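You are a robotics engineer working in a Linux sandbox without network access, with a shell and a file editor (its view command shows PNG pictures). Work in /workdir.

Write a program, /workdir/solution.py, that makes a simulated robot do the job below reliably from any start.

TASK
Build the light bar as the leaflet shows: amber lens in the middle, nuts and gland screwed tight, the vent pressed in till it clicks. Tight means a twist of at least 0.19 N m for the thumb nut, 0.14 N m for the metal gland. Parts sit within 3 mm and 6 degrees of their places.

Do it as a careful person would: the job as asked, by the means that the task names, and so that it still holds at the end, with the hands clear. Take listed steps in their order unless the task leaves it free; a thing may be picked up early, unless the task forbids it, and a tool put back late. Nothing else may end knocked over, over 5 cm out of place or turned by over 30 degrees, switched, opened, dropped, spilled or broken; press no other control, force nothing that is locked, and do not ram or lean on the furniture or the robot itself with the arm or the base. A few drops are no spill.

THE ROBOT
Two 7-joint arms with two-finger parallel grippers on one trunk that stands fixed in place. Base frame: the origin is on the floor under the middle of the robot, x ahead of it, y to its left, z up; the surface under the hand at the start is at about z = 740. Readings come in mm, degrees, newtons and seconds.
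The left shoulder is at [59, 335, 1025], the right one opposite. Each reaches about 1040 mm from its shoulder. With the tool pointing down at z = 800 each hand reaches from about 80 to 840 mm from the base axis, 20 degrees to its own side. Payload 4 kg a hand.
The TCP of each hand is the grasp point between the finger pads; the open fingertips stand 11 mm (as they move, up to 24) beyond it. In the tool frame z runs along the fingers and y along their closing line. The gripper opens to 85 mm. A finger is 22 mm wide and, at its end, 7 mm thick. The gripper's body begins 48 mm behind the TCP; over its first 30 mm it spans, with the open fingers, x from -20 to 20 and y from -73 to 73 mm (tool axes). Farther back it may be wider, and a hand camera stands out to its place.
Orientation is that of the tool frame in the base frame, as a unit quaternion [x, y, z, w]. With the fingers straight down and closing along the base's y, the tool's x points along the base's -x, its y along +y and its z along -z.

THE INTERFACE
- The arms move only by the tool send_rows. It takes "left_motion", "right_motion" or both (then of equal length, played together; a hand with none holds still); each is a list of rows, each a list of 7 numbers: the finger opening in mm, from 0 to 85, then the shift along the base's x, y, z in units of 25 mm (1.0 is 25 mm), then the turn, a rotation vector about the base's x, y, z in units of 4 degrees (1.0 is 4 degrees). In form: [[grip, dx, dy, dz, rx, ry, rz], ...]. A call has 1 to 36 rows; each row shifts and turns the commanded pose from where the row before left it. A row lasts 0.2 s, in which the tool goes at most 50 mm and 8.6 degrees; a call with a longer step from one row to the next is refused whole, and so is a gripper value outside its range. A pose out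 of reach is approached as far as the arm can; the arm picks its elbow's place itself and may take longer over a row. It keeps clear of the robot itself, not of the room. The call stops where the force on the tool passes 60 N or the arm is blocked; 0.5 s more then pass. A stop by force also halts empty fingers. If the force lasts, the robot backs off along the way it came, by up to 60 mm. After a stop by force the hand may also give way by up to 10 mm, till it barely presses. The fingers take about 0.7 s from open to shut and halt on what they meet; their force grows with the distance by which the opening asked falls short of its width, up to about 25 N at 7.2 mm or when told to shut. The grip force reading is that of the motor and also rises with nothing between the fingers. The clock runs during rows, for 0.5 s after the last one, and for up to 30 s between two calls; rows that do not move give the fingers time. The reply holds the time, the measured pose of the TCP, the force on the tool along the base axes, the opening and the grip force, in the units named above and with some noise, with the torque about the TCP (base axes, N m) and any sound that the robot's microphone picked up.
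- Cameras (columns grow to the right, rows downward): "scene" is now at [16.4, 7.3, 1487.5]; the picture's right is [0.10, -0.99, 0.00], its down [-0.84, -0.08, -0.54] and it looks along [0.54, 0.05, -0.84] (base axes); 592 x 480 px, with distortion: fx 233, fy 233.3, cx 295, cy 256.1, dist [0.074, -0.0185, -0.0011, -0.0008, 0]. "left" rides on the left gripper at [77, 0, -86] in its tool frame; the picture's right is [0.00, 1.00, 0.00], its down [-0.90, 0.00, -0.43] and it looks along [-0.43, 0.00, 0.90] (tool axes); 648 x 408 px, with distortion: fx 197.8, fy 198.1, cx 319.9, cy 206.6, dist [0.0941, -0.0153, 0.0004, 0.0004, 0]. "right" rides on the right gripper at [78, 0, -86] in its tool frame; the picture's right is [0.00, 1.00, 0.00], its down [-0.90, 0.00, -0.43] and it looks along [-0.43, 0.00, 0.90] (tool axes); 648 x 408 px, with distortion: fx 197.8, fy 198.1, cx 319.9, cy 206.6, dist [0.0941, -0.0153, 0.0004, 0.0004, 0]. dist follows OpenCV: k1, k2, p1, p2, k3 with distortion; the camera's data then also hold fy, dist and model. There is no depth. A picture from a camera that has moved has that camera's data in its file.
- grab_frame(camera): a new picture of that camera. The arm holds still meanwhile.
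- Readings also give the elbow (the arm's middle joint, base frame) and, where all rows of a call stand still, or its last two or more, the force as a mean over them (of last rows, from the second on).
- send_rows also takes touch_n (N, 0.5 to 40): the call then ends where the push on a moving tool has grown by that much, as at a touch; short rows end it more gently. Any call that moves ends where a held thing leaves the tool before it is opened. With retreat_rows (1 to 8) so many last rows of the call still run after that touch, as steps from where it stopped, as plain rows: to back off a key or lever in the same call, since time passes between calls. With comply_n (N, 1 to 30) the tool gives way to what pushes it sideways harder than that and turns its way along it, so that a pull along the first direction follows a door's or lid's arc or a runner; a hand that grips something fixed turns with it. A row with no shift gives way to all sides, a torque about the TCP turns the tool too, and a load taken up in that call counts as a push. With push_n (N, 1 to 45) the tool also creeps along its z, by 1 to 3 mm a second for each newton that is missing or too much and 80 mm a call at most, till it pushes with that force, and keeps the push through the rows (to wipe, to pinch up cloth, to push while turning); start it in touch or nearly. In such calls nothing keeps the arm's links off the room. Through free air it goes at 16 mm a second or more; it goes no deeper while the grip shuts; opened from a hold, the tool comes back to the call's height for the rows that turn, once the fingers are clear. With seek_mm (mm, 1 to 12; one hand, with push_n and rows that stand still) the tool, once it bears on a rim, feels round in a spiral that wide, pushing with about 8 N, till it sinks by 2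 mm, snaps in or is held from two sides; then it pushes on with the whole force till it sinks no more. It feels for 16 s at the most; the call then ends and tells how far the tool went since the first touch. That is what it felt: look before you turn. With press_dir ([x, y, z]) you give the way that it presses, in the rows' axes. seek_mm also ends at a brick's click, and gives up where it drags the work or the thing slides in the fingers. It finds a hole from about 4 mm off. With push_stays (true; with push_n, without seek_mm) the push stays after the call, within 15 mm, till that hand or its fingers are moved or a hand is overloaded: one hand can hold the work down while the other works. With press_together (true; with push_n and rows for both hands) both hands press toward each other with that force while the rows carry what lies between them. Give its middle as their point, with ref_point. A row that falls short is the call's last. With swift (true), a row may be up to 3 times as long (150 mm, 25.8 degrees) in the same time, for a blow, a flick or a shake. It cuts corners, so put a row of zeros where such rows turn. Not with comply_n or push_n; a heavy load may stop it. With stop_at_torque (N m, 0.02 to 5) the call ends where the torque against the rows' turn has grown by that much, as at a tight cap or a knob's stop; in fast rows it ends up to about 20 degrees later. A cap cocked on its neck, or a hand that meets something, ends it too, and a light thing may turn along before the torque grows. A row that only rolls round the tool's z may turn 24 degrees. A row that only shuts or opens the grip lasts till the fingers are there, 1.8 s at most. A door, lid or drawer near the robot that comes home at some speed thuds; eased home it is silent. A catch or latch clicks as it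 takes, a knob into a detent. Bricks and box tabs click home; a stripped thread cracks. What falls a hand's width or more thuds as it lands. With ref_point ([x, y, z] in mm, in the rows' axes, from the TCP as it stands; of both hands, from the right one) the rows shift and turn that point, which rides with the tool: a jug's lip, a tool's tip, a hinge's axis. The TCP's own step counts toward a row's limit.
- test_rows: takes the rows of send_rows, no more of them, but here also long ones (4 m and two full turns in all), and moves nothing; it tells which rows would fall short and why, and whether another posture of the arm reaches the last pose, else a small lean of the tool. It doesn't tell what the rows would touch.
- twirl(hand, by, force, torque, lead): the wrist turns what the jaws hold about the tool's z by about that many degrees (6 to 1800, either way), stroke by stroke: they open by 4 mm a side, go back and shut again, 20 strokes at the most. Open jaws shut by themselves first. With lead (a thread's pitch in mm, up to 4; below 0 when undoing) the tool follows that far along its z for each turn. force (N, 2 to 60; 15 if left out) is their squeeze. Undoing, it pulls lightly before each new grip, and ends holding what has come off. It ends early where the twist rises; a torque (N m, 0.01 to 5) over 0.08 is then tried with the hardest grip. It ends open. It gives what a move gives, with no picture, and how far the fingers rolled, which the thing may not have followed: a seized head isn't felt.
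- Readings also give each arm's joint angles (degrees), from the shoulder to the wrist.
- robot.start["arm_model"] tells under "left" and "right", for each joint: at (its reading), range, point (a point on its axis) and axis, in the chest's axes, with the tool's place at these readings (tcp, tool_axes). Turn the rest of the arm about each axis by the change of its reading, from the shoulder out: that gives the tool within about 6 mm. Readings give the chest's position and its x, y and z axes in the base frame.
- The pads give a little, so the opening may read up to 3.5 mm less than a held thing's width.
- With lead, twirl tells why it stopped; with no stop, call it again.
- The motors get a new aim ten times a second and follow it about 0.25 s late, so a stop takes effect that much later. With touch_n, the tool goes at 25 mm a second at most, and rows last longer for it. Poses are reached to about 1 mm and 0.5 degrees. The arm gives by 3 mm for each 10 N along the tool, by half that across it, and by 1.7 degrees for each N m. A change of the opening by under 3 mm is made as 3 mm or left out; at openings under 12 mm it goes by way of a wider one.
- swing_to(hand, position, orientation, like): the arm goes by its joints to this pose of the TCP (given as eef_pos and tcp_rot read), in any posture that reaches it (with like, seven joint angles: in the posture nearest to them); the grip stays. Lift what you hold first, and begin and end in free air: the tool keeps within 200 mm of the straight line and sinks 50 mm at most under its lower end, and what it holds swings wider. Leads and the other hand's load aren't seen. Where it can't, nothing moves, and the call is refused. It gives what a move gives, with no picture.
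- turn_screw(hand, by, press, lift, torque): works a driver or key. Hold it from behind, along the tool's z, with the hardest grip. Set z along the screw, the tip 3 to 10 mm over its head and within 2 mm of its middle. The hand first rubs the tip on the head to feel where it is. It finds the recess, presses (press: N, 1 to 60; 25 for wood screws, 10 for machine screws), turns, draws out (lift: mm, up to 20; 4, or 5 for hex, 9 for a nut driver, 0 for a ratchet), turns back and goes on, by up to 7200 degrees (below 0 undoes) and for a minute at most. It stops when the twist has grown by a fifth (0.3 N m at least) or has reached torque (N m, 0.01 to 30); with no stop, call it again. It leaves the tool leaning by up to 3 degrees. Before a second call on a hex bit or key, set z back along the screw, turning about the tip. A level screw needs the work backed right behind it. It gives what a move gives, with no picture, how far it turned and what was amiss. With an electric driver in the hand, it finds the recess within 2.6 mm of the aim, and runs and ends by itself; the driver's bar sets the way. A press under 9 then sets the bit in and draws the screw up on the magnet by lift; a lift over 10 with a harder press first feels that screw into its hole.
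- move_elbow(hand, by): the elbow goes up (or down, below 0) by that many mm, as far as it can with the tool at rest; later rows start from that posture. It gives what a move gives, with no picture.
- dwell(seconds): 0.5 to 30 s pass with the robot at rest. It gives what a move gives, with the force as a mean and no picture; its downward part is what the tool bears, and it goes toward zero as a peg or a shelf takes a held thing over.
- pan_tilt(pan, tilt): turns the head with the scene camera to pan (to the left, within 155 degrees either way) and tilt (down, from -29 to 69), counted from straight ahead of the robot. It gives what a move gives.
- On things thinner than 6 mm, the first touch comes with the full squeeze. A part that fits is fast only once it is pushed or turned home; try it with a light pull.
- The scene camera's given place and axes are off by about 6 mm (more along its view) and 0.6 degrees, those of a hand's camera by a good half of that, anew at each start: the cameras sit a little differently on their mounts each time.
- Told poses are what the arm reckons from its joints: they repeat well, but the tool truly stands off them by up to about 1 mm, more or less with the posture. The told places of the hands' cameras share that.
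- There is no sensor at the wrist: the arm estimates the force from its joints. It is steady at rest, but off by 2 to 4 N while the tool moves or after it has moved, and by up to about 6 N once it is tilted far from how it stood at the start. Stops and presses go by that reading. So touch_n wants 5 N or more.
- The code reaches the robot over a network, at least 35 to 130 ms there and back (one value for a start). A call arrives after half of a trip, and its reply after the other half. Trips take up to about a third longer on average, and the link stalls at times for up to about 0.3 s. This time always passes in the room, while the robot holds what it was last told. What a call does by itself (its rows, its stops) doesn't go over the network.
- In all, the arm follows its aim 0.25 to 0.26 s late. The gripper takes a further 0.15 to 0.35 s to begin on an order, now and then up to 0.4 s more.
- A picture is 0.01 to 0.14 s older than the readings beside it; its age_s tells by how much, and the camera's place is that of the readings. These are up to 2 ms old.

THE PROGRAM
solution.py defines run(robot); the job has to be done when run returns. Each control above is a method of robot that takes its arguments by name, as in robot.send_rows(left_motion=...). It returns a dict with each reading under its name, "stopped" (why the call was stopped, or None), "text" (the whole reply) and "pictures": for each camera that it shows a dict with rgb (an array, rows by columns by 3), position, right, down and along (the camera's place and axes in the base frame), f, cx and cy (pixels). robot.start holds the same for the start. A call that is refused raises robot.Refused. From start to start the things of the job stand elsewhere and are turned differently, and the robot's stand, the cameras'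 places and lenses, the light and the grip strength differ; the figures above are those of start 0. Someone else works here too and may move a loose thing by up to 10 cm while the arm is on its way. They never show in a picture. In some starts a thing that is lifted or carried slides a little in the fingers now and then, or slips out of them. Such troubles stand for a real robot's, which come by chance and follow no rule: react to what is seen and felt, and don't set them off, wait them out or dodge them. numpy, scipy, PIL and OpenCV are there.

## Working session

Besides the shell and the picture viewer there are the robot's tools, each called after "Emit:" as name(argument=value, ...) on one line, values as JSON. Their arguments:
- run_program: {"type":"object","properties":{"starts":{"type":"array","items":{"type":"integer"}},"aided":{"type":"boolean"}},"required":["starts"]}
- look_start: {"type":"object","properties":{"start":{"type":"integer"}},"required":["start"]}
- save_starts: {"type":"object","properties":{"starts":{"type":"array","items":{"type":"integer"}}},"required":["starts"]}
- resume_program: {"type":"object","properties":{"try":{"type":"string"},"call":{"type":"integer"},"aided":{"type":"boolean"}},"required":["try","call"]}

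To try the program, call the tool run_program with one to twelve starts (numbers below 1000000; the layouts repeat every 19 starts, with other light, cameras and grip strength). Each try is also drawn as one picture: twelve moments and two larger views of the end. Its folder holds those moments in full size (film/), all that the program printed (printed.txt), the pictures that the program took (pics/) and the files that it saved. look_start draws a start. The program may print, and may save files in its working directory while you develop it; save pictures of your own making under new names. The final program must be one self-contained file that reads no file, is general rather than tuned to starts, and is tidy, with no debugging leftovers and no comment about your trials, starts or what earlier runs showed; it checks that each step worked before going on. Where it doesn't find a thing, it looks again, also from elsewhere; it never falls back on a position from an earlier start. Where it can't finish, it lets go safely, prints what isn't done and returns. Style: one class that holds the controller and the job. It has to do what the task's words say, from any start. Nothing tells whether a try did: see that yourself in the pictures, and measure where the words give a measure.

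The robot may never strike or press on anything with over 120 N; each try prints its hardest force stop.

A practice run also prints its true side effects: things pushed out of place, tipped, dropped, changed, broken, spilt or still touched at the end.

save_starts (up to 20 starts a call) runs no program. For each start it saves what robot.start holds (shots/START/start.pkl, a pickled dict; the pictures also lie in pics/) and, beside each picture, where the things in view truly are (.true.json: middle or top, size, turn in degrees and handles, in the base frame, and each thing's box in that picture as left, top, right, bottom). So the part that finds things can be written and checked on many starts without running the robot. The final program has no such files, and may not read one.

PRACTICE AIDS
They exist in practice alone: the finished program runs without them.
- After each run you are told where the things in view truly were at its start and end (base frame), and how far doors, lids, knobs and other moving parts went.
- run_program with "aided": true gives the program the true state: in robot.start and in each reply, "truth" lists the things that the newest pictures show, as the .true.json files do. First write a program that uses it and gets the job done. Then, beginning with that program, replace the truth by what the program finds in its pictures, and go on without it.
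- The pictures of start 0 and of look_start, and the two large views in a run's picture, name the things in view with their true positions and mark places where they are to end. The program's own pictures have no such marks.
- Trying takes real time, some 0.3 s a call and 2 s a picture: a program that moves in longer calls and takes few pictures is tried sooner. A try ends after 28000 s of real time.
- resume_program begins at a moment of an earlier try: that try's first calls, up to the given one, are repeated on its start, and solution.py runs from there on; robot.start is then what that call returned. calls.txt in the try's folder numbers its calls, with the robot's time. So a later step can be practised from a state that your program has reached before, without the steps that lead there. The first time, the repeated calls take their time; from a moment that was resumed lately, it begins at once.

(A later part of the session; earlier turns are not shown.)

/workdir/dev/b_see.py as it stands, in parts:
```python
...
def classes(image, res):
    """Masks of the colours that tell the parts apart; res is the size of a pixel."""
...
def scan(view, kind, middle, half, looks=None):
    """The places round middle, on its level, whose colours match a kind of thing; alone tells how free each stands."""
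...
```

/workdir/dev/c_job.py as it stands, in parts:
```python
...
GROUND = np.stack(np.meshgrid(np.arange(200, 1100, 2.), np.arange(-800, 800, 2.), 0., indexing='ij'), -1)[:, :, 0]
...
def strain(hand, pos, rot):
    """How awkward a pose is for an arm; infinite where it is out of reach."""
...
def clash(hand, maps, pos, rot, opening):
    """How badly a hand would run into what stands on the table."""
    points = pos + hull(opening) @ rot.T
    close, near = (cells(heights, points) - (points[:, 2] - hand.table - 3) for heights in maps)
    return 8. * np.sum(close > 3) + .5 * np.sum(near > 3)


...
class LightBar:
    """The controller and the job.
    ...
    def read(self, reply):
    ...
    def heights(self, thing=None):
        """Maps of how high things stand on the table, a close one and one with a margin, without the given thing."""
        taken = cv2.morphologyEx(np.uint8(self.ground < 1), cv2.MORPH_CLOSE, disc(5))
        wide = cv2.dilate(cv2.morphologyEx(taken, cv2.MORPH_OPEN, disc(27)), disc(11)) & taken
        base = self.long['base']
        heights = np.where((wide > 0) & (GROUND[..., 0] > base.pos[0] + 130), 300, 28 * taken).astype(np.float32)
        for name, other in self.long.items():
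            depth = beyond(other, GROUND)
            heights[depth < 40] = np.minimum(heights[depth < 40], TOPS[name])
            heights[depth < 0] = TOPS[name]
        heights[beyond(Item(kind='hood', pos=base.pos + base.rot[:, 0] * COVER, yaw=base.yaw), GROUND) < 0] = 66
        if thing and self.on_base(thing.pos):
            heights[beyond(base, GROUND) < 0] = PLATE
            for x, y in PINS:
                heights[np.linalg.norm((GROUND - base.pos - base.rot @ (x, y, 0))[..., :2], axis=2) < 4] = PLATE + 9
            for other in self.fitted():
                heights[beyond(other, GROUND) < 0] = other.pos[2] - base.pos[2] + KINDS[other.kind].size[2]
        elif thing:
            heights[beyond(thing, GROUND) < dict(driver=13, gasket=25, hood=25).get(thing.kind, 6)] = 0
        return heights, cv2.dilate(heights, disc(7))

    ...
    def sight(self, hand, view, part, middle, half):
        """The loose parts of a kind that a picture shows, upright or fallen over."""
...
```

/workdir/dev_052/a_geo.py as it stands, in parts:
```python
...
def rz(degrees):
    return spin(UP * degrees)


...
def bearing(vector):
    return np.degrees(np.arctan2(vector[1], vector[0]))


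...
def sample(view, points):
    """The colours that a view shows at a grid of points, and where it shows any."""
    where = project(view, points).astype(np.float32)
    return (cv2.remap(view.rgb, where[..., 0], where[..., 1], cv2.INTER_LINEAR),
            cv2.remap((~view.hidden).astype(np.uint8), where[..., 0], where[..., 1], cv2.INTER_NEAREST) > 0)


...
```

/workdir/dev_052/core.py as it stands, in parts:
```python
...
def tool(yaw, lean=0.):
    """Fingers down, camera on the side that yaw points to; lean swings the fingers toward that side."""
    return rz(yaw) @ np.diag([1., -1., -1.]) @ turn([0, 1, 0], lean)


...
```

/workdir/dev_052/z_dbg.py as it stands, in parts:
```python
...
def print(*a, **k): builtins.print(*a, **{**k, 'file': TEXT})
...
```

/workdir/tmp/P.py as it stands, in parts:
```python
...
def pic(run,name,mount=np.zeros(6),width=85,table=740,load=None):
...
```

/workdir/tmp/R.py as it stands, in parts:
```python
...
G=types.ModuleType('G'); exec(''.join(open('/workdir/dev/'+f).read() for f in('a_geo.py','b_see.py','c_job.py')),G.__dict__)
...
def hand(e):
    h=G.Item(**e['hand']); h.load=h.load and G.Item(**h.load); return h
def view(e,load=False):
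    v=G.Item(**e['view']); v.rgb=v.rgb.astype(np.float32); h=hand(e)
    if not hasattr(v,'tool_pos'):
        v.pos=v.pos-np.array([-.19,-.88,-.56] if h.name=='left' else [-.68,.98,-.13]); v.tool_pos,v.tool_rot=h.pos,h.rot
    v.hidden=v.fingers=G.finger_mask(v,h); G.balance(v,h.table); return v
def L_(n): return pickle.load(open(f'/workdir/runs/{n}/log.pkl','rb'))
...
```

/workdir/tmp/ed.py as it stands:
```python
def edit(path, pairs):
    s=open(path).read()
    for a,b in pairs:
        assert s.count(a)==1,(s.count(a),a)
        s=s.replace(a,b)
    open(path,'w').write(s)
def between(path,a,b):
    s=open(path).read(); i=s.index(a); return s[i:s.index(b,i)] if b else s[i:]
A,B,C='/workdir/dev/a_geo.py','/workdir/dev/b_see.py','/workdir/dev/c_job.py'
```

Emit:
run_program(starts=[3,7,10,14,16,18], aided=true)

```text
start 3: the program ran to its end; ended at 580 s after 394 calls; force stops 0; side effects: none; picture: runs/055_start3/film.png
truly, at the start (base frame, mm): finned lamp base middle [631.0, -92.0, 759.0], turned -84.0 degrees; potted driver middle [780.0, 151.0, 751.0], turned 113.0 degrees; led module middle [494.0, 163.0, 744.0], turned 169.0 degrees; reflector cup middle [483.0, 247.0, 752.0], turned -52.0 degrees; flood lens middle [630.0, 280.0, 749.0], turned -140.0 degrees; led module middle [498.0, 343.0, 744.0], turned 79.0 degrees; reflector cup middle [656.0, 383.0, 752.0], turned -68.0 degrees; amber lens middle [811.0, 251.0, 749.0], turned 157.0 degrees; led module middle [485.0, 93.0, 744.0], turned 135.0 degrees; reflector cup middle [631.0, 209.0, 752.0], turned 39.0 degrees; flood lens middle [637.0, 137.0, 749.0], turned -60.0 degrees; lamp gasket middle [492.0, -164.0, 754.0], turned -87.0 degrees; lamp hood middle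 [775.0, -66.0, 761.0], turned -92.0 degrees; thumb nut middle [445.0, -398.0, 749.0], turned 151.0 degrees; thumb nut middle [749.0, -310.0, 749.0], turned -49.0 degrees; thumb nut middle [495.0, -348.0, 749.0], turned -105.0 degrees
truly, at the end (base frame, mm): finned lamp base middle [631.0, -92.0, 759.0], turned -84.0 degrees; potted driver middle [620.0, 12.0, 775.0], turned 96.0 degrees; led module middle [626.0, -48.0, 783.0], turned 127.0 degrees; reflector cup middle [483.0, 247.0, 752.0], turned -52.0 degrees; flood lens middle [630.0, 280.0, 749.0], turned -140.0 degrees; led module middle [498.0, 343.0, 744.0], turned 79.0 degrees; reflector cup middle [656.0, 383.0, 752.0], turned -68.0 degrees; amber lens middle [811.0, 251.0, 749.0], turned 157.0 degrees; led module middle [488.0, 136.0, 744.0], turned 150.0 degrees; reflector cup middle [631.0, 209.0, 752.0], turned 39.0 degrees; flood lens middle [637.0, 137.0, 749.0], turned -60.0 degrees; lamp gasket middle [492.0, -164.0, 754.0], turned -87.0 degrees; lamp hood middle [775.0, -66.0, 761.0], turned -92.0 degrees; thumb nut middle [445.0, -398.0, 749.0], turned 151.0 degrees; thumb nut middle [749.0, -310.0, 749.0], turned -49.0 degrees; thumb nut middle [495.0, -348.0, 749.0], turned -105.0 degrees
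12 setbacks; Not done: module, module, module, gasket

start 7: the program ran to its end; ended at 1520 s after 835 calls; force stops 3, the hardest at 65 N; side effects: none; picture: runs/055_start7/film.png
truly, at the start (base frame, mm): finned lamp base middle [561.0, -27.0, 759.0], turned -93.0 degrees; potted driver middle [404.0, 168.0, 751.0], turned 122.0 degrees; led module middle [467.0, 353.0, 744.0], turned -140.0 degrees; reflector cup middle [429.0, 429.0, 752.0], turned -69.0 degrees; flood lens middle [726.0, 335.0, 749.0], turned -120.0 degrees; led module middle [419.0, 279.0, 744.0], turned 24.0 degrees; reflector cup middle [709.0, 414.0, 752.0], turned 160.0 degrees; amber lens middle [709.0, 239.0, 749.0], turned -66.0 degrees; led module middle [644.0, 311.0, 744.0], turned -20.0 degrees; reflector cup middle [531.0, 261.0, 752.0], turned -35.0 degrees; flood lens middle [488.0, 195.0, 749.0], turned 20.0 degrees; lamp gasket middle [438.0, -46.0, 754.0], turned -90.0 degrees; lamp hood middle [709.0, 44.0, 761.0], turned 94.0 degrees; thumb nut middle [410.0, -344.0, 749.0], turned 94.0 degrees; thumb nut middle [415.0, -418.0, 749.0], turned 177.0 degrees; thumb nut middle [760.0, -412.0, 749.0], turned -128.0 degrees
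truly, at the end (base frame, mm): finned lamp base middle [558.0, -27.0, 759.0], turned -92.0 degrees; potted driver middle [562.0, 76.0, 775.0], turned 88.0 degrees; led module middle [560.0, 29.0, 768.0], turned 89.0 degrees; reflector cup middle [429.0, 429.0, 752.0], turned -69.0 degrees; flood lens middle [726.0, 335.0, 749.0], turned -120.0 degrees; led module middle [453.0, 265.0, 759.0], turned -179.0 degrees; reflector cup middle [709.0, 414.0, 752.0], turned 160.0 degrees; amber lens middle [709.0, 239.0, 749.0], turned -66.0 degrees; led module middle [558.0, -18.0, 768.0], turned -92.0 degrees; reflector cup middle [531.0, 261.0, 752.0], turned -35.0 degrees; flood lens middle [488.0, 195.0, 749.0], turned 20.0 degrees; lamp gasket middle [438.0, -46.0, 754.0], turned -90.0 degrees; lamp hood middle [709.0, 44.0, 761.0], turned 94.0 degrees; thumb nut middle [410.0, -344.0, 749.0], turned 94.0 degrees; thumb nut middle [415.0, -418.0, 749.0], turned 177.0 degrees; thumb nut middle [760.0, -412.0, 749.0], turned -128.0 degrees
18 setbacks; Not done: module, gasket

start 10: the program ran to its end; ended at 1702 s after 903 calls; force stops 1, the hardest at 69 N; side effects: none; picture: runs/055_start10/film.png
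truly, at the start (base frame, mm): finned lamp base middle [611.0, -26.0, 759.0], turned -92.0 degrees; potted driver middle [726.0, 136.0, 751.0], turned -85.0 degrees; led module middle [467.0, 312.0, 744.0], turned 43.0 degrees; reflector cup middle [547.0, 215.0, 752.0], turned -180.0 degrees; flood lens middle [683.0, 280.0, 749.0], turned -143.0 degrees; led module middle [615.0, 340.0, 744.0], turned -81.0 degrees; reflector cup middle [566.0, 275.0, 752.0], turned 158.0 degrees; amber lens middle [534.0, 464.0, 749.0], turned 117.0 degrees; led module middle [890.0, 166.0, 744.0], turned 62.0 degrees; reflector cup middle [512.0, 381.0, 752.0], turned -162.0 degrees; flood lens middle [717.0, 201.0, 749.0], turned -174.0 degrees; lamp gasket middle [482.0, -27.0, 754.0], turned -90.0 degrees; lamp hood middle [772.0, -60.0, 761.0], turned -88.0 degrees; thumb nut middle [457.0, -263.0, 749.0], turned 173.0 degrees; thumb nut middle [581.0, -231.0, 749.0], turned -18.0 degrees; thumb nut middle [789.0, -248.0, 749.0], turned 162.0 degrees
truly, at the end (base frame, mm): finned lamp base middle [608.0, -26.0, 759.0], turned -91.0 degrees; potted driver middle [609.0, 78.0, 775.0], turned -91.0 degrees; led module middle [608.0, 31.0, 768.0], turned -90.0 degrees; reflector cup middle [547.0, 215.0, 752.0], turned -180.0 degrees; flood lens middle [683.0, 280.0, 749.0], turned -143.0 degrees; led module middle [608.0, -16.0, 768.0], turned -90.0 degrees; reflector cup middle [566.0, 275.0, 752.0], turned 158.0 degrees; amber lens middle [534.0, 464.0, 749.0], turned 117.0 degrees; led module middle [546.0, -34.0, 755.0], turned -6.0 degrees; reflector cup middle [512.0, 381.0, 752.0], turned -162.0 degrees; flood lens middle [717.0, 201.0, 749.0], turned -174.0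 degrees; lamp gasket middle [482.0, -27.0, 754.0], turned -90.0 degrees; lamp hood middle [772.0, -60.0, 761.0], turned -88.0 degrees; thumb nut middle [457.0, -263.0, 749.0], turned 173.0 degrees; thumb nut middle [581.0, -231.0, 749.0], turned -18.0 degrees; thumb nut middle [789.0, -248.0, 749.0], turned 162.0 degrees
16 setbacks; Not done: module, gasket

start 14: the program ran to its end; ended at 1135 s after 522 calls; force stops 0; side effects: none; picture: runs/055_start14/film.png
truly, at the start (base frame, mm): finned lamp base middle [659.0, -82.0, 759.0], turned -86.0 degrees; potted driver middle [771.0, 324.0, 751.0], turned -16.0 degrees; led module middle [489.0, 291.0, 744.0], turned 84.0 degrees; reflector cup middle [455.0, 403.0, 752.0], turned 119.0 degrees; flood lens middle [561.0, 333.0, 749.0], turned -146.0 degrees; led module middle [443.0, 171.0, 744.0], turned 4.0 degrees; reflector cup middle [519.0, 450.0, 752.0], turned -89.0 degrees; amber lens middle [644.0, 372.0, 749.0], turned -93.0 degrees; led module middle [512.0, 133.0, 744.0], turned -155.0 degrees; reflector cup middle [550.0, 253.0, 752.0], turned 105.0 degrees; flood lens middle [596.0, 138.0, 749.0], turned -68.0 degrees; lamp gasket middle [489.0, -52.0, 754.0], turned -95.0 degrees; lamp hood middle [804.0, 104.0, 761.0], turned -93.0 degrees; thumb nut middle [480.0, -357.0, 749.0], turned -138.0 degrees; thumb nut middle [811.0, -292.0, 749.0], turned 103.0 degrees; thumb nut middle [752.0, -146.0, 749.0], turned -79.0 degrees
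truly, at the end (base frame, mm): finned lamp base middle [659.0, -82.0, 759.0], turned -86.0 degrees; potted driver middle [748.0, 31.0, 754.0], turned -59.0 degrees; led module middle [489.0, 291.0, 744.0], turned 84.0 degrees; reflector cup middle [455.0, 403.0, 752.0], turned 119.0 degrees; flood lens middle [561.0, 333.0, 749.0], turned -146.0 degrees; led module middle [443.0, 171.0, 744.0], turned 4.0 degrees; reflector cup middle [519.0, 450.0, 752.0], turned -89.0 degrees; amber lens middle [644.0, 372.0, 749.0], turned -93.0 degrees; led module middle [512.0, 133.0, 744.0], turned -155.0 degrees; reflector cup middle [550.0, 253.0, 752.0], turned 105.0 degrees; flood lens middle [596.0, 138.0, 749.0], turned -68.0 degrees; lamp gasket middle [489.0, -52.0, 754.0], turned -95.0 degrees; lamp hood middle [804.0, 104.0, 761.0], turned -93.0 degrees; thumb nut middle [480.0, -357.0, 749.0], turned -138.0 degrees; thumb nut middle [811.0, -292.0, 749.0], turned 103.0 degrees; thumb nut middle [752.0, -146.0, 749.0], turned -79.0 degrees
10 setbacks; Not done: driver, module, module, module, gasket

start 16: the program ran to its end; ended at 810 s after 555 calls; force stops 0; side effects: none; picture: runs/055_start16/film.png
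truly, at the start (base frame, mm): finned lamp base middle [582.0, -51.0, 759.0], turned -90.0 degrees; potted driver middle [487.0, 124.0, 751.0], turned 89.0 degrees; led module middle [395.0, 189.0, 744.0], turned 73.0 degrees; reflector cup middle [651.0, 465.0, 752.0], turned -92.0 degrees; flood lens middle [455.0, 434.0, 749.0], turned -109.0 degrees; led module middle [497.0, 258.0, 744.0], turned -158.0 degrees; reflector cup middle [681.0, 109.0, 752.0], turned -169.0 degrees; amber lens middle [642.0, 225.0, 749.0], turned 17.0 degrees; led module middle [531.0, 182.0, 744.0], turned 98.0 degrees; reflector cup middle [767.0, 199.0, 752.0], turned 37.0 degrees; flood lens middle [596.0, 161.0, 749.0], turned 165.0 degrees; lamp gasket middle [445.0, -50.0, 754.0], turned -90.0 degrees; lamp hood middle [698.0, -105.0, 761.0], turned -89.0 degrees; thumb nut middle [397.0, -443.0, 749.0], turned 126.0 degrees; thumb nut middle [687.0, -436.0, 749.0], turned 107.0 degrees; thumb nut middle [403.0, -260.0, 749.0], turned 1.0 degrees
truly, at the end (base frame, mm): finned lamp base middle [583.0, -51.0, 759.0], turned -90.0 degrees; potted driver middle [582.0, 53.0, 775.0], turned 89.0 degrees; led module middle [583.0, 6.0, 768.0], turned 90.0 degrees; reflector cup middle [651.0, 465.0, 752.0], turned -92.0 degrees; flood lens middle [455.0, 434.0, 749.0], turned -109.0 degrees; led module middle [583.0, -41.0, 768.0], turned 90.0 degrees; reflector cup middle [681.0, 109.0, 752.0], turned -169.0 degrees; amber lens middle [642.0, 225.0, 749.0], turned 17.0 degrees; led module middle [583.0, -88.0, 768.0], turned 90.0 degrees; reflector cup middle [767.0, 199.0, 752.0], turned 37.0 degrees; flood lens middle [596.0, 161.0, 749.0], turned 165.0 degrees; lamp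 gasket middle [445.0, -50.0, 754.0], turned -90.0 degrees; lamp hood middle [698.0, -105.0, 761.0], turned -89.0 degrees; thumb nut middle [397.0, -443.0, 749.0], turned 126.0 degrees; thumb nut middle [687.0, -436.0, 749.0], turned 107.0 degrees; thumb nut middle [403.0, -260.0, 749.0], turned 1.0 degrees
12 setbacks; The light bar is built.

start 18: the program ran to its end; ended at 1116 s after 521 calls; force stops 0; side effects: none; picture: runs/055_start18/film.png
truly, at the start (base frame, mm): finned lamp base middle [598.0, -37.0, 759.0], turned -90.0 degrees; potted driver middle [555.0, 462.0, 751.0], turned 86.0 degrees; led module middle [439.0, 332.0, 744.0], turned 138.0 degrees; reflector cup middle [353.0, 240.0, 752.0], turned -117.0 degrees; flood lens middle [592.0, 379.0, 749.0], turned 29.0 degrees; led module middle [494.0, 242.0, 744.0], turned -87.0 degrees; reflector cup middle [604.0, 266.0, 752.0], turned 174.0 degrees; amber lens middle [676.0, 278.0, 749.0], turned 75.0 degrees; led module middle [679.0, 185.0, 744.0], turned 107.0 degrees; reflector cup middle [518.0, 335.0, 752.0], turned -10.0 degrees; flood lens middle [403.0, 166.0, 749.0], turned -78.0 degrees; lamp gasket middle [475.0, -65.0, 754.0], turned -85.0 degrees; lamp hood middle [732.0, -124.0, 761.0], turned -87.0 degrees; thumb nut middle [645.0, -457.0, 749.0], turned -96.0 degrees; thumb nut middle [431.0, -261.0, 749.0], turned 88.0 degrees; thumb nut middle [693.0, -450.0, 749.0], turned 104.0 degrees
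truly, at the end (base frame, mm): finned lamp base middle [598.0, -37.0, 759.0], turned -90.0 degrees; potted driver middle [675.0, 60.0, 758.0], turned -58.0 degrees; led module middle [439.0, 332.0, 744.0], turned 138.0 degrees; reflector cup middle [353.0, 240.0, 752.0], turned -117.0 degrees; flood lens middle [592.0, 379.0, 749.0], turned 29.0 degrees; led module middle [494.0, 242.0, 744.0], turned -87.0 degrees; reflector cup middle [604.0, 266.0, 752.0], turned 174.0 degrees; amber lens middle [676.0, 278.0, 749.0], turned 75.0 degrees; led module middle [679.0, 185.0, 744.0], turned 107.0 degrees; reflector cup middle [518.0, 335.0, 752.0], turned -10.0 degrees; flood lens middle [403.0, 166.0, 749.0], turned -78.0 degrees; lamp gasket middle [475.0, -65.0, 754.0], turned -85.0 degrees; lamp hood middle [732.0, -124.0, 761.0], turned -87.0 degrees; thumb nut middle [645.0, -457.0, 749.0], turned -96.0 degrees; thumb nut middle [431.0, -261.0, 749.0], turned 88.0 degrees; thumb nut middle [693.0, -450.0, 749.0], turned 104.0 degrees
10 setbacks; Not done: driver, module, module, module, gasket
```

```bash
cd /workdir && cp tmp/final_052.py solution.py; for f in runs/055_*/dev.txt; do echo "== $f"; sed -n '/STEP driver/,$p' $f | grep -E "STEP|^.*LET GO [dm]|Setback|took" | sed -E 's/ err .*width/ /; s/\[[0-9]+ [a-z:]+\]//g; s/Setback: (the )?//; s/ hand was stopped: stopped in row//; s/\((left|right) hand\): //' | grep -v "^LET GO$" | cut -c1-90 | awk '/^STEP/{printf "\n"} {gsub(/^ +/,""); printf "%s | ", substr($0,1,($1=="LET")?90:34)}' | cut -c1-700; echo; done
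```

```text
== runs/055_start10/dev.txt

STEP driver [-104.1    0. ] 135 | took driver  26.8 | LET GO driver -104.1 [(array([-105.,    3.,   39.]), 9)] | took driver  27.6 | driver is not in its place | took driver  26.8 | 
STEP module [-57.2   0. ] 278 | took module  38.0 | LET GO module -57.2 [(array([-69., -26.,  32.]), 12)] | took module  29.6 | module is not between the fingers | took module  38.0 | took module  38.0 | 
STEP module [-10.2   0. ] 413 | took module  38.0 | LET GO module -10.2 [(array([-58.,   0.,  28.]), 0), (array([-19.,  18.,  33.]), 11)] | took module  29.6 | module is not between the fingers | took module  38.7 | took module  38.0 | 
STEP module [36.8  0. ] 554 | took module  38.0 | took module  38.0 | left 17 the held thing left the to | left 20 the force on the tool pass | no module in sight | no module in sight | no module in sight | no module in sight | no module in sight | no module in sight | no module in sight | no module in sight | 

== runs/055_start14/dev.txt

STEP driver [-104.1    0. ] 135 | took driver  26.9 | LET GO driver -104.1 [(array([-106.,   97.,   13.]), 171)] | took driver  16.8 | driver is not between the fingers | no driver in sight | no driver in sight | no driver in sight | no driver in sight | no driver in sight | no driver in sight | no driver in sight | no driver in sight | 

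== runs/055_start16/dev.txt

STEP driver [-104.1    0. ] 133 | took driver  26.8 | LET GO driver -104.1 [(array([-106.,    3.,   37.]), 11)] | left 1 the force on the tool chang | took driver  26.8 | took driver  26.8 | 
STEP module [-57.2   0. ] 294 | module has moved | took module  38.0 | LET GO module -57.2 [(array([-71.,  27.,  30.]), 9)] | took module  29.5 | module is not between the fingers | took module  38.0 | took module  38.0 | 
STEP module [-10.2   0. ] 458 | took module  38.0 | LET GO module -10.2 [(array([-58.,   1.,  27.]), 0), (array([-13.,   8.,  34.]), 16)] | took module  34.7 | left 4 the held thing left the too | took module  34.0 | left 3 the held thing left the too | took module  34.4 | left 2 the held thing left the too | left 1 the held thing left the too | took module  38.3 | took module  38.0 | 
STEP module [36.8  0. ] 654 | took module  38.0 | LET GO module 36.8 [(array([-58.,   1.,  27.]), 0), (array([-11.,   1.,  27.]), 0), (array | took module  29.5 | module is not between the fingers | took module  38.3 | took module  38.0 | 
STEP gasket [-31.2   0. ] 794 | 

== runs/055_start18/dev.txt

STEP driver [-104.1    0. ] 134 | took driver  26.6 | LET GO driver -104.1 [(array([-97.,  76.,  18.]), 90)] | took driver  17.3 | driver is not between the fingers | no driver in sight | no driver in sight | no driver in sight | no driver in sight | no driver in sight | no driver in sight | no driver in sight | no driver in sight | 

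== runs/055_start3/dev.txt

STEP driver [-104.1    0. ] 148 | took driver  27.2 | LET GO driver -104.1 [(array([-80.,  40.,  35.]), 0)] | took driver  16.4 | driver is not between the fingers | took driver  26.8 | took driver  26.8 | 
STEP module [-57.2   0. ] 310 | took module  38.0 | LET GO module -57.2 [(array([-58.,  -1.,  32.]), 10)] | took module  27.6 | module is not between the fingers | took module  38.0 | left hand fell short | left hand fell short | took module  38.0 | left hand fell short | left hand fell short | took module  38.0 | left hand fell short | left hand fell short | took module  38.0 | left hand fell short | left hand fell short | 

== runs/055_start7/dev.txt

STEP driver [-104.1    0. ] 140 | took driver  27.2 | LET GO driver -104.1 [(array([-88.,  -2.,  38.]), 10)] | took driver  29.2 | driver is not in its place | took driver  26.8 | left 4 the held thing left the too | took driver  26.8 | 
STEP module [-57.2   0. ] 276 | module has moved | took module  38.0 | LET GO module -57.2 [(array([-57.,   4.,  34.]), 13)] | left 1 the held thing left the too | took module  38.0 | took module  38.0 | 
STEP module [-10.2   0. ] 421 | took module  38.0 | LET GO module -10.2 [(array([-58.,  -0.,  28.]), 0), (array([-12.,  29.,  28.]), 0)] | took module  29.5 | module is not between the fingers | took module  38.0 | took module  38.0 | 
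STEP module [36.8  0. ] 559 | took module  38.0 | left 6 the held thing left the too | left 20 the force on the tool pass | left 10 the force on the tool pass | no module in sight | no module in sight | left 8 the force on the tool passe | no module in sight | no module in sight | left 10 the arm was blocked (hand  | left 10 the arm was blocked (hand  | 
```

```bash
cd /workdir && sed -n '/STEP module/,$p' runs/055_start3/dev.txt | cut -c1-190 | sed -n '8,32p'; echo ======; sed -n '/STEP module \[36.8/,$p' runs/055_start7/dev.txt | cut -c1-190 | head -22; echo ======; sed -n '/STEP module \[36.8/,$p' runs/055_start10/dev.txt | cut -c1-190 | head -26
```

```text
Setback: LET GO
   [47 shows]   confirm [-1.  -0.6] 0.18
   [48 shows]   confirm [-0.6 -0.3] 0.13
   took module err [-0.5  0.6  0.3] width 27.6
Setback: the module is not between the fingers
   [49 inspect]   inspect right module [620. -34. 879.] [] []
   [50 inspect]   inspect left module [482.  87. 740.] ['module'] [('module', 485.0, 92.4, 739.5, 134.5, 1.0)]
   grasp left -45 z [ 0.  0. -1.] True 1.1
   [51 take:hover]   hover [0.2 0.2 0. ] -0.1 0.96
   took module err [-0.   0.1 -0.6] width 38.0
   [52 take:held]   [53 locate]   base left [631.  -92.1 739.9] -83.66 1.0 190
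   short [627.3 -34.9 825.3] [624.73 -35.23 811.61] [32.1, 62.2, -1.1, 43.8, 0.7, 73.9, 51.0]
Setback: the left hand fell short
   short [418.7 150.9 875.2] [421.32 150.5  888.48] [35.5, 25.2, 12.5, 109.9, -7.5, 45.8, 11.3]
Setback: the left hand fell short
   [54 set_aside]   aside [488. 136. 739.] 150.0 -30
   set down at [-0.1 -0.3 -1. ]
   [55 inspect]   inspect right module [624. -36. 763.] [] []
   [56 inspect]   inspect left module [488. 136. 739.] ['module'] [('module', 487.6, 136.3, 739.5, 149.7, 0.99)]
   grasp left -30 z [ 0.  0. -1.] True 0.9
   [57 take:hover]   hover [-0.1  0.2  0. ] -0.1 0.96
   took module err [ 0.2 -0.7  0.5] width 38.0
   [58 take:held]   [59 locate]   base left [631.  -92.2 740. ] -83.67 0.98 188
   short [626.4 -36.6 824.5] [624.68 -35.56 810.61] [28.8, 62.8, -12.0, 43.8, 10.7, 73.9, 46.4]
Setback: the left hand fell short
======
STEP module [36.8  0. ] 559
   [78 inspect]   inspect right module [559. -18. 764.] [] []
   [79 inspect]   inspect left module [420. 276. 740.] ['module'] [('module', 419.4, 279.1, 739.7, 24.0, 1.0)]
   grasp left 24 z [ 0.  0. -1.] True 1.4
   [80 take:hover]   hover [ 0.2 -0.1  0. ] -0.2 1.0
   took module err [-0.4  0.5  0.1] width 38.0
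   [81 take:held]    heard: thud
   stop at [433.  205.9 873.6] 583 28.8
Setback: the left hand was stopped: stopped in row 6 (left hand): the held thing left the tool; the commanded pose is now the measured one
   [82 inspect]   inspect left module [433. 206. 874.] [] []
   [83 survey]   [84 survey]   unflip right [-72.2, 19.7, -51.5, 100.0, 16.5, 67.8, 16.1]
   unflipped [ 380.3 -539.9  999.7] [-33.3, 13.1, 0.1, 100.4, 0.1, 66.6, 33.4]
   [85 survey]   [86 survey]   [87 survey]   [88 survey]   [89 survey]   stop at [869.2 488.7 859.6] 656 84.8
Setback: the left hand was stopped: stopped in row 20 (left hand): the force on the tool passed its limit at 64 N (the readings are from after the stop); the commanded pose is now the measur
   [90 survey]   [91 survey]   [92 survey]   [93 survey]   [94 survey]   [95 survey]   [96 survey]   [97 inspect]   inspect right module [ 856. -301.  740.] ['module'] []
   [98 survey]   unflip right [-83.5, 30.7, -75.8, 99.2, 30.8, 74.6, 0.7]
   unflipped [ 380.2 -539.8  999.7] [-33.1, 12.9, 0.3, 100.6, 0.1, 66.3, 33.4]
   [99 survey]   [100 survey]   [101 survey]   stop at [877.3 451.3 864.1] 745 84.5
Setback: the left hand was stopped: stopped in row 10 (left hand): the force on the tool passed its limit at 65 N (the readings are from after the stop); the commanded pose is now the measur
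   [102 survey]   [103 survey]   [104 survey]   [105 survey]   unflip left [9.1, 16.4, 54.2, 102.9, -14.1, 67.7, 49.4]
   unflipped [ 380.   539.9 1000.3] [-31.4, 12.9, 2.3, 100.6, -0.3, 66.6, 33.7]
   [106 survey]   [107 survey]   [108 survey]   [109 inspect]   inspect right module [ 856. -297.  740.] ['module', 'module'] []
======
STEP module [36.8  0. ] 554
   [73 inspect]   inspect left module [888. 164. 740.] ['module'] [('module', 889.6, 165.2, 739.6, 61.5, 1.0)]
   grasp left -29 z [ 0.44 -0.24 -0.87] False 20.9
   [74 take:hover]   hover [0.  0.3 0. ] 0.2 1.0
   took module err [ 0.2 -0.5 -0.3] width 38.0
   [75 take:held]   [76 set_aside]   aside [680. 472. 740.] 150.0 60
   set down at [ 0.3 -0.2  0.4]
   [77 inspect]   inspect left module [680. 472. 740.] ['module'] [('module', 679.9, 471.7, 739.6, 150.4, 1.0)]
   grasp left -30 z [ 0.  0. -1.] True 1.8
   [78 take:hover]   hover [-0.1  0.1  0. ] -0.0 0.96
   took module err [ 0.   0.3 -0.5] width 38.0
   [79 take:held]   stop at [538.6 -24.4 888.6] 617 28.1
Setback: the left hand was stopped: stopped in row 17 (left hand): the held thing left the tool; the commanded pose is now the measured one
   [80 inspect]   inspect right module [539. -24. 889.] ['module'] []
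   [81 survey]   [82 survey]   [83 survey]   [84 survey]   [85 survey]   [86 survey]   unflip left [13.3, 19.0, 62.2, 102.2, -18.0, 69.6, 54.2]
   unflipped [ 380.2  539.6 1000.1] [-32.6, 13.2, 1.0, 100.2, -0.2, 66.9, 33.5]
   [87 survey]   stop at [940.5 484.3 871.4] 695 86.1
Setback: the left hand was stopped: stopped in row 20 (left hand): the force on the tool passed its limit at 69 N (the readings are from after the stop); the commanded pose is now the measur
   [88 survey]   [89 survey]   [90 survey]   [91 survey]   [92 survey]   unflip right [-79.9, 25.5, -65.8, 99.0, 24.2, 71.4, 8.4]
   unflipped [ 380.5 -540.   999.4] [-33.0, 13.0, 0.4, 100.6, 0.0, 66.4, 33.7]
   [93 survey]   [94 survey]   [95 inspect]   inspect right module [541. -34. 740.] ['module'] []
   [96 inspect]   inspect right module [924. -57. 740.] ['module'] []
   [97 survey]   [98 survey]   [99 survey]   [100 inspect]   inspect right module [553. -44. 740.] ['module'] []
   [101 survey]   [102 survey]   [103 survey]   [104 survey]Setback: no module in sight
   [105 survey]   [106 survey]   unflip right [-167.9, -24.0, -111.9, 99.4, -23.8, 72.6, 61.7]
   unflipped [ 380.2 -540.3  999.9] [-33.4, 13.0, 0.2, 100.5, -0.1, 66.5, 33.5]
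```

```bash
cd /workdir/tmp && cat > t1.py <<'E'
from R import *
import re
ims=[]
def first(run,pat):
    t=open(f'/workdir/runs/{run}/dev.txt').read(); i=t.rindex(pat) if pat=='not between' else t.index(pat)
    return int(re.search(r'\[(\d+) inspect',t[i:])[1])
for run,idx in (('055_start7',[82,89]),('055_start10',[80,87,95]),('055_start3',[49]),('055_start14',None),('055_start18',None)):
    L=L_(run)
    for i in idx or [first(run,'not between')]:
        im=np.ascontiguousarray(L[i]['view']['rgb'][...,::-1]); 
        if L[i]['tag']=='inspect': im=cv2.resize(im[70:330,118:531],(648,408),interpolation=cv2.INTER_CUBIC)
        cv2.putText(im,f"{run} {i} {L[i]['tag']} {L[i]['view']['pos'].round()}",(3,16),0,.55,(0,255,0),2); ims.append(im)
while len(ims)%3: ims.append(0*ims[0])
m=np.vstack([np.hstack(ims[j:j+3]) for j in range(0,len(ims),3)])
cv2.imwrite('a.png',cv2.resize(m,None,fx=.85,fy=.85,interpolation=cv2.INTER_AREA))
E
python3 t1.py; grep -A6 "left the tool" ../runs/040_start46/dev.txt | cut -c1-150; ls ../runs/040_start46 ../runs/040_start46/film
```

```text
Setback: the left hand was stopped: stopped in row 6 (left hand): the held thing left the tool; the commanded pose is now the measured one
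   [35 inspect]   inspect left module [578. 177. 878.] [] []
   [36 inspect]   inspect left module [407. 418. 740.] ['module'] [('module', 408.1, 419.9, 739.9, -15.4, 0.91)]
   grasp left -15 z [ 0.  0. -1.] True 1.5
   [37 take:hover]   hover [-0.1 -0.2  0. ] -0.2 0.96
   took module err [ 0.1 -0.8 -0.4] width 38.1
   [38 take:held]   [39 locate]   base left [599.2  -9.1 740.4] -88.08 0.97 201
../runs/040_start46:
calls.txt
dev.txt
film.png
printed.txt
solution.pyls: cannot access '../runs/040_start46/film': No such file or directory
```

View /workdir/tmp/a.png

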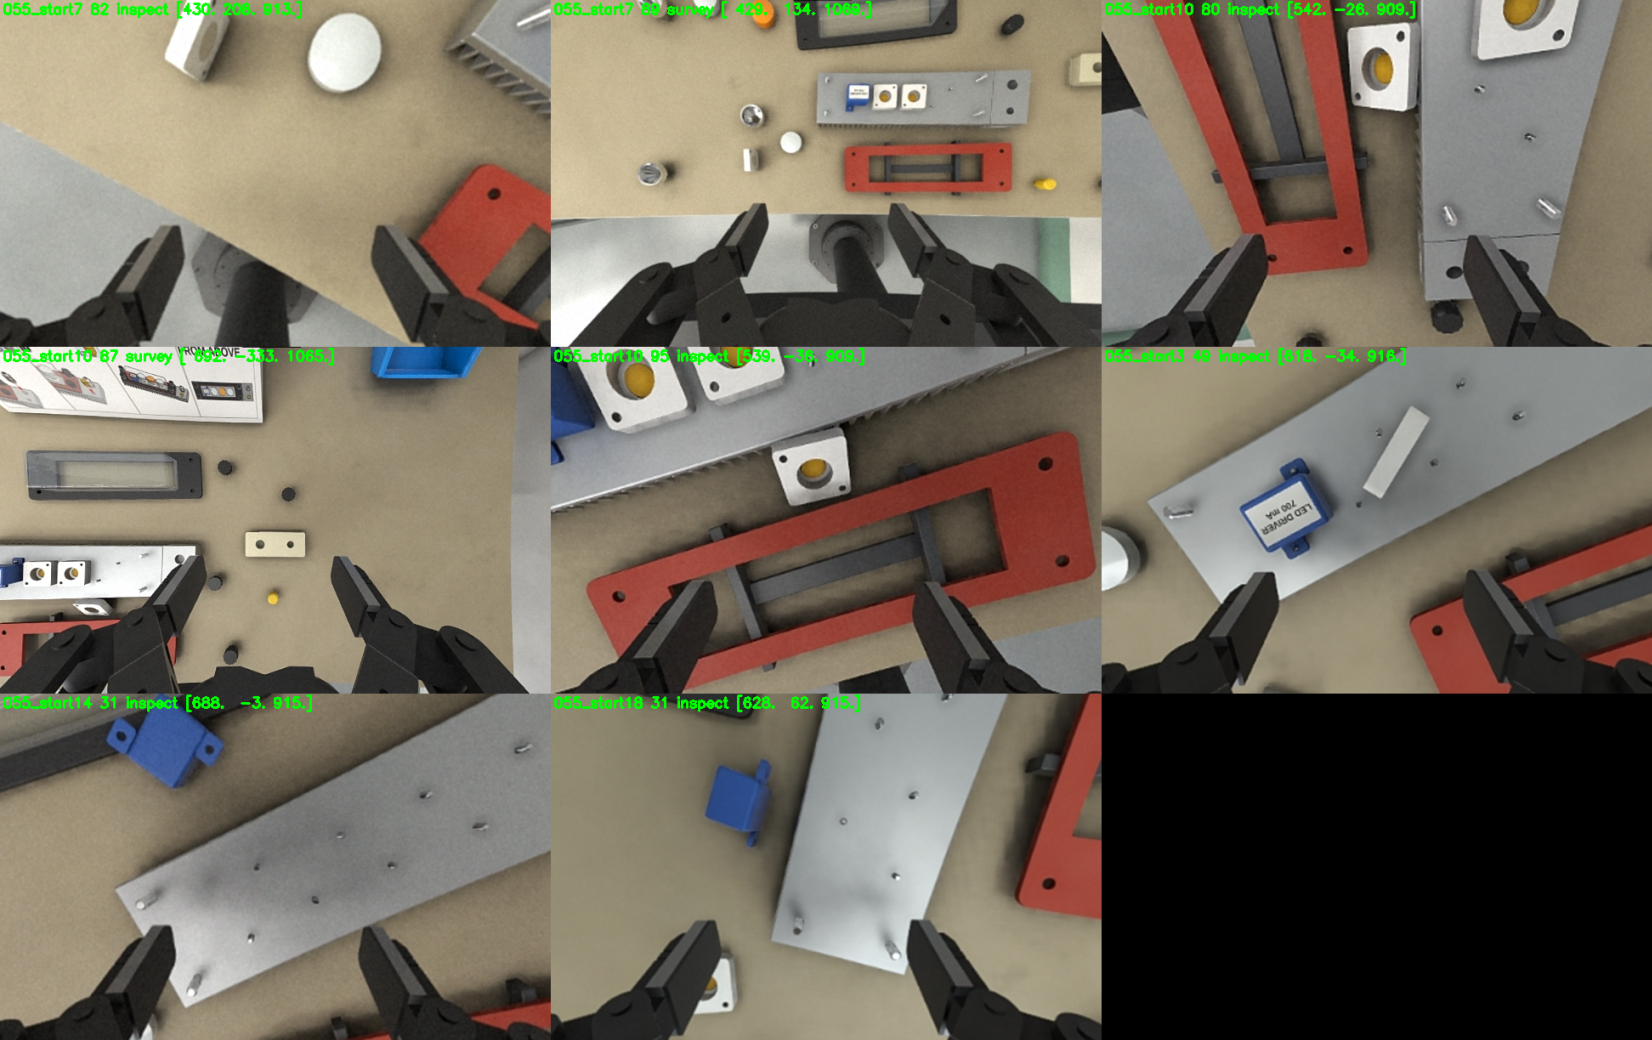

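```bash
cd /workdir/tmp && cat > t1.py <<'E'
from R import *
ims=[]
for run,upto in (('055_start7',89),('055_start10',87)):
    L=L_(run); job=G.LightBar.__new__(G.LightBar); job.ground=np.zeros(G.GROUND.shape[:2],np.int8); job.done=['driver','module','module']
    b=L[upto]['base']; job.long={'base':G.Item(kind='base',pos=b[0],yaw=b[1],rot=G.rz(b[1]))}
    for i,e in enumerate(L[:upto+1]):
        if e['tag'] in('take:hover','take:held','place'): continue
        v=view(e); h=hand(e); height=v.pos[2]-h.table
        image,valid=G.sample(v,G.GROUND+G.UP*(h.table+4)); valid&=np.linalg.norm((G.GROUND-v.pos)[...,:2],axis=2)<1.1*height
        job.ground[valid]=np.where(G.ndimage.median_filter(G.classes(image,2.)['table'],3),1,-1)[valid]
        if e['tag']=='survey' and i>upto-8:
            print(run,i,v.pos.round(),[(f.pos[:2].round(),round(f.alone,2)) for f in job.sight(h,v,'module',v.pos,300)])
            if abs(v.pos[0]-760)<10 and v.pos[1]>0: ims.append(cv2.resize(np.ascontiguousarray(e['view']['rgb'][...,::-1]),(800,450)))
    H=job.heights()[0]; im=cv2.cvtColor(np.uint8(np.clip(H*2,0,255)),cv2.COLOR_GRAY2BGR)
    for p in((869,489),(940,484),(877,451)): cv2.circle(im,(int((p[1]+800)/2),int((p[0]-200)/2)),4,(0,0,255),-1)
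    ims.append(np.ascontiguousarray(im[::-1,::-1]))
while len(ims)%2: ims.append(0*ims[0])
cv2.imwrite('a.png',cv2.resize(np.vstack([np.hstack(ims[j:j+2]) for j in range(0,len(ims),2)]),None,fx=.75,fy=.75,interpolation=cv2.INTER_AREA))
E
python3 t1.py
```

```text
055_start7 83 [ 560. -447. 1066.] []
055_start7 84 [ 389. -221. 1066.] []
055_start7 85 [ 393.  222. 1068.] []
055_start7 86 [ 558.  482. 1068.] []
055_start7 87 [ 758.  422. 1069.] [(array([901., 475.]), 0.27)]
055_start7 88 [ 759. -419. 1067.] [(array([ 855., -296.]), 0.21)]
055_start7 89 [ 429.  134. 1069.] []
055_start10 81 [ 564.  480. 1073.] []
055_start10 82 [ 765.  419. 1072.] []
055_start10 83 [ 761. -423. 1064.] []
055_start10 84 [ 434.  126. 1073.] [(array([555., -51.]), 0.2), (array([547., -20.]), 0.21)]
055_start10 85 [ 433.  396. 1073.] []
055_start10 86 [ 693.  326. 1073.] []
055_start10 87 [ 692. -333. 1065.] []
```

View /workdir/tmp/a.png

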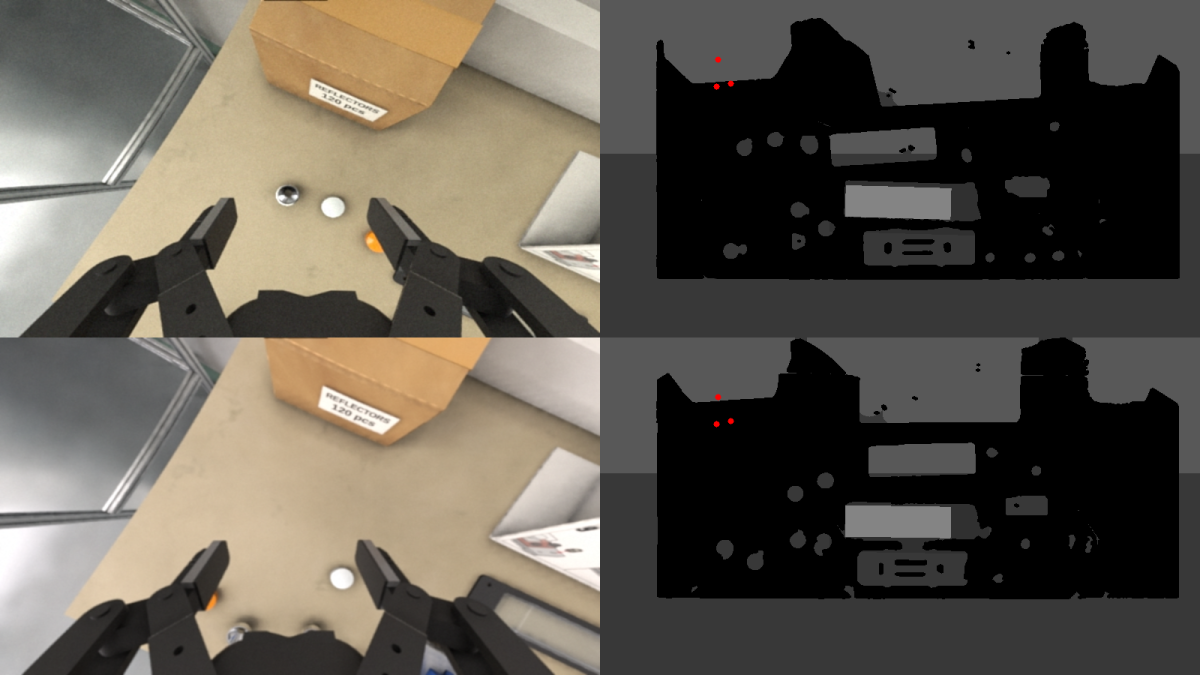

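```bash
cd /workdir/tmp && cat > t2.py <<'E'
from R import *
import itertools
run,upto='055_start7',89
L=L_(run); job=G.LightBar.__new__(G.LightBar); job.ground=np.zeros(G.GROUND.shape[:2],np.int8); job.done=['driver','module','module']
b=L[upto]['base']; job.long={'base':G.Item(kind='base',pos=b[0],yaw=b[1],rot=G.rz(b[1]))}
for i,e in enumerate(L[:upto+1]):
    if e['tag'] in('take:hover','take:held','place'): continue
    v=view(e); h=hand(e); height=v.pos[2]-h.table
    image,valid=G.sample(v,G.GROUND+G.UP*(h.table+4)); valid&=np.linalg.norm((G.GROUND-v.pos)[...,:2],axis=2)<1.1*height
    job.ground[valid]=np.where(G.ndimage.median_filter(G.classes(image,2.)['table'],3),1,-1)[valid]
lead=G.Item(kind='module',pos=np.array([901,475,740.]),yaw=0); maps=job.heights(lead); yaw=G.bearing(lead.pos-h.shoulder)
print(h.name)
for rise,turn,lean in itertools.product((0,30),(0,60,-60,110,-110),(15,25,35,45,0)):
    rot=G.tool(yaw+turn,lean); pos=lead.pos*G.FLAT+G.UP*(740+175+rise)-rot@G.CAMERA_AT
    if G.strain(h,pos,rot)<np.inf: print(rise,turn,lean,pos.round(),G.clash(h,maps,pos,rot,85))
E
python3 t2.py; grep -n "^ *[0-9]* 65[0-9]\.\|^ *[0-9]* 64[4-9]\." ../runs/055_start7/calls.txt
```

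```text
left
0 0 25 [868. 470. 805.] 0.0
0 0 35 [887. 473. 800.] 0.0
0 0 45 [907. 476. 800.] 51.0
30 0 25 [868. 470. 835.] 0.0
30 0 35 [887. 473. 830.] 0.0
30 0 45 [907. 476. 830.] 0.0
446:446 644.3 s send_rows
447:447 644.3 s test_rows
448:448 648.1 s send_rows
449:449 648.2 s grab_frame
450:450 651.2 s test_rows
451:451 655.7 s send_rows
452:452 655.8 s test_rows
453:453 659.9 s send_rows
```

```bash
cd /workdir && python3 - <<'E'
import sys; sys.path.insert(0,'tmp')
from ed import *
edit(C,[("300, 28 * taken)","300, 28. * taken)")])
E
cd tmp && cat > t2.py <<'E'
from P import *
import sys
for run in sys.argv[1:]:
    names=sorted((int(f.split('/')[-1].split('_')[0]),f.split('/')[-1][:-4]) for f in glob.glob(f'/workdir/runs/{run}/pics/*.png') if 'scene' not in f)[2:]
    job=G.LightBar.__new__(G.LightBar); job.ground=np.zeros(G.GROUND.shape[:2],np.int8); job.done=[]; job.long={}
    h=G.Item(table=740.); bad=[]; hood=base=None
    for k,(i,n) in enumerate(names):
        v=pic(run,n); height=v.pos[2]-740
        if 'base' in job.long and k>25 and height<215:
            maps=job.heights(); c=G.clash(h,[m*(m>100) for m in maps],v.tool_pos,v.tool_rot,85 if height>150 else 50)
            if c>=8: bad.append((n,*v.pos.round(),c))
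        if height>300 and k<40:
            for part in('base','hood'):
                for f in G.scan(v,part,v.pos*G.FLAT+G.UP*740,420):
                    if f.alone>(.75 if part=='hood' else .6) and part not in job.long: f.rot=G.rz(f.yaw); job.long[part]=f
        if height>168 and (height<182 or height>200):
            image,valid=G.sample(v,G.GROUND+G.UP*744); valid&=np.linalg.norm((G.GROUND-v.pos)[...,:2],axis=2)<1.1*height
            job.ground[valid]=np.where(G.ndimage.median_filter(G.classes(image,2.)['table'],3),1,-1)[valid]
    print(run,len(names),{k:v.pos[:2].round() for k,v in job.long.items()},bad,flush=True)
E
(python3 t2.py 052_start11{2,3,4,5,6,8} > o1.txt 2>&1 &  python3 t2.py 052_start{119,120,121,122} > o2.txt 2>&1; wait); cat o1.txt o2.txt | cut -c1-700
```

```text
052_start112 173 {'base': array([611., -22.]), 'hood': array([764., -11.])} [('494_left', 479.0, -36.0, 841.0, 255.0)]
052_start113 160 {'base': array([596., -38.]), 'hood': array([ 733., -126.])} [('551_right', 467.0, 11.0, 842.0, 255.0)]
052_start114 152 {'base': array([537.,  11.]), 'hood': array([685., -19.])} [('480_right', 404.0, 48.0, 843.0, 255.0), ('607_right', 791.0, -208.0, 893.0, 9.0), ('611_right', 792.0, -206.0, 859.0, 9.0)]
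052_start115 146 {'base': array([ 514., -122.]), 'hood': array([ 652., -219.])} [('449_left', 752.0, 204.0, 891.0, 8.5), ('453_left', 752.0, 206.0, 857.0, 8.5), ('490_right', 384.0, 8.0, 841.0, 255.0)]
052_start116 148 {'base': array([569., -99.]), 'hood': array([ 693., -101.])} [('265_left', 818.0, 120.0, 899.0, 8.5), ('269_left', 819.0, 119.0, 863.0, 8.5), ('495_right', 430.0, -58.0, 842.0, 255.0)]
052_start118 170 {'base': array([574.,  -3.]), 'hood': array([702.,  37.])} [('481_left', 453.0, -67.0, 842.0, 255.0), ('669_right', 786.0, -142.0, 893.0, 17.0), ('673_right', 787.0, -141.0, 858.0, 17.0), ('860_right', 968.0, -454.0, 920.0, 187.0)]
052_start119 160 {'base': array([606.,  22.]), 'hood': array([724.,  26.])} [('552_right', 499.0, 73.0, 842.0, 255.0)]
052_start120 154 {'base': array([625., -48.]), 'hood': array([801., -87.])} [('417_left', 869.0, 128.0, 908.0, 8.5), ('422_left', 876.0, 124.0, 875.0, 8.5), ('525_right', 500.0, -17.0, 843.0, 255.0)]
052_start121 153 {'base': array([558., -24.]), 'hood': array([702.,  46.])} [('483_right', 437.0, 31.0, 843.0, 255.0)]
052_start122 146 {'base': array([596.,  -9.]), 'hood': array([709.,  21.])} [('268_left', 817.0, 244.0, 882.0, 8.5), ('480_right', 482.0, 65.0, 840.0, 255.0)]
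```

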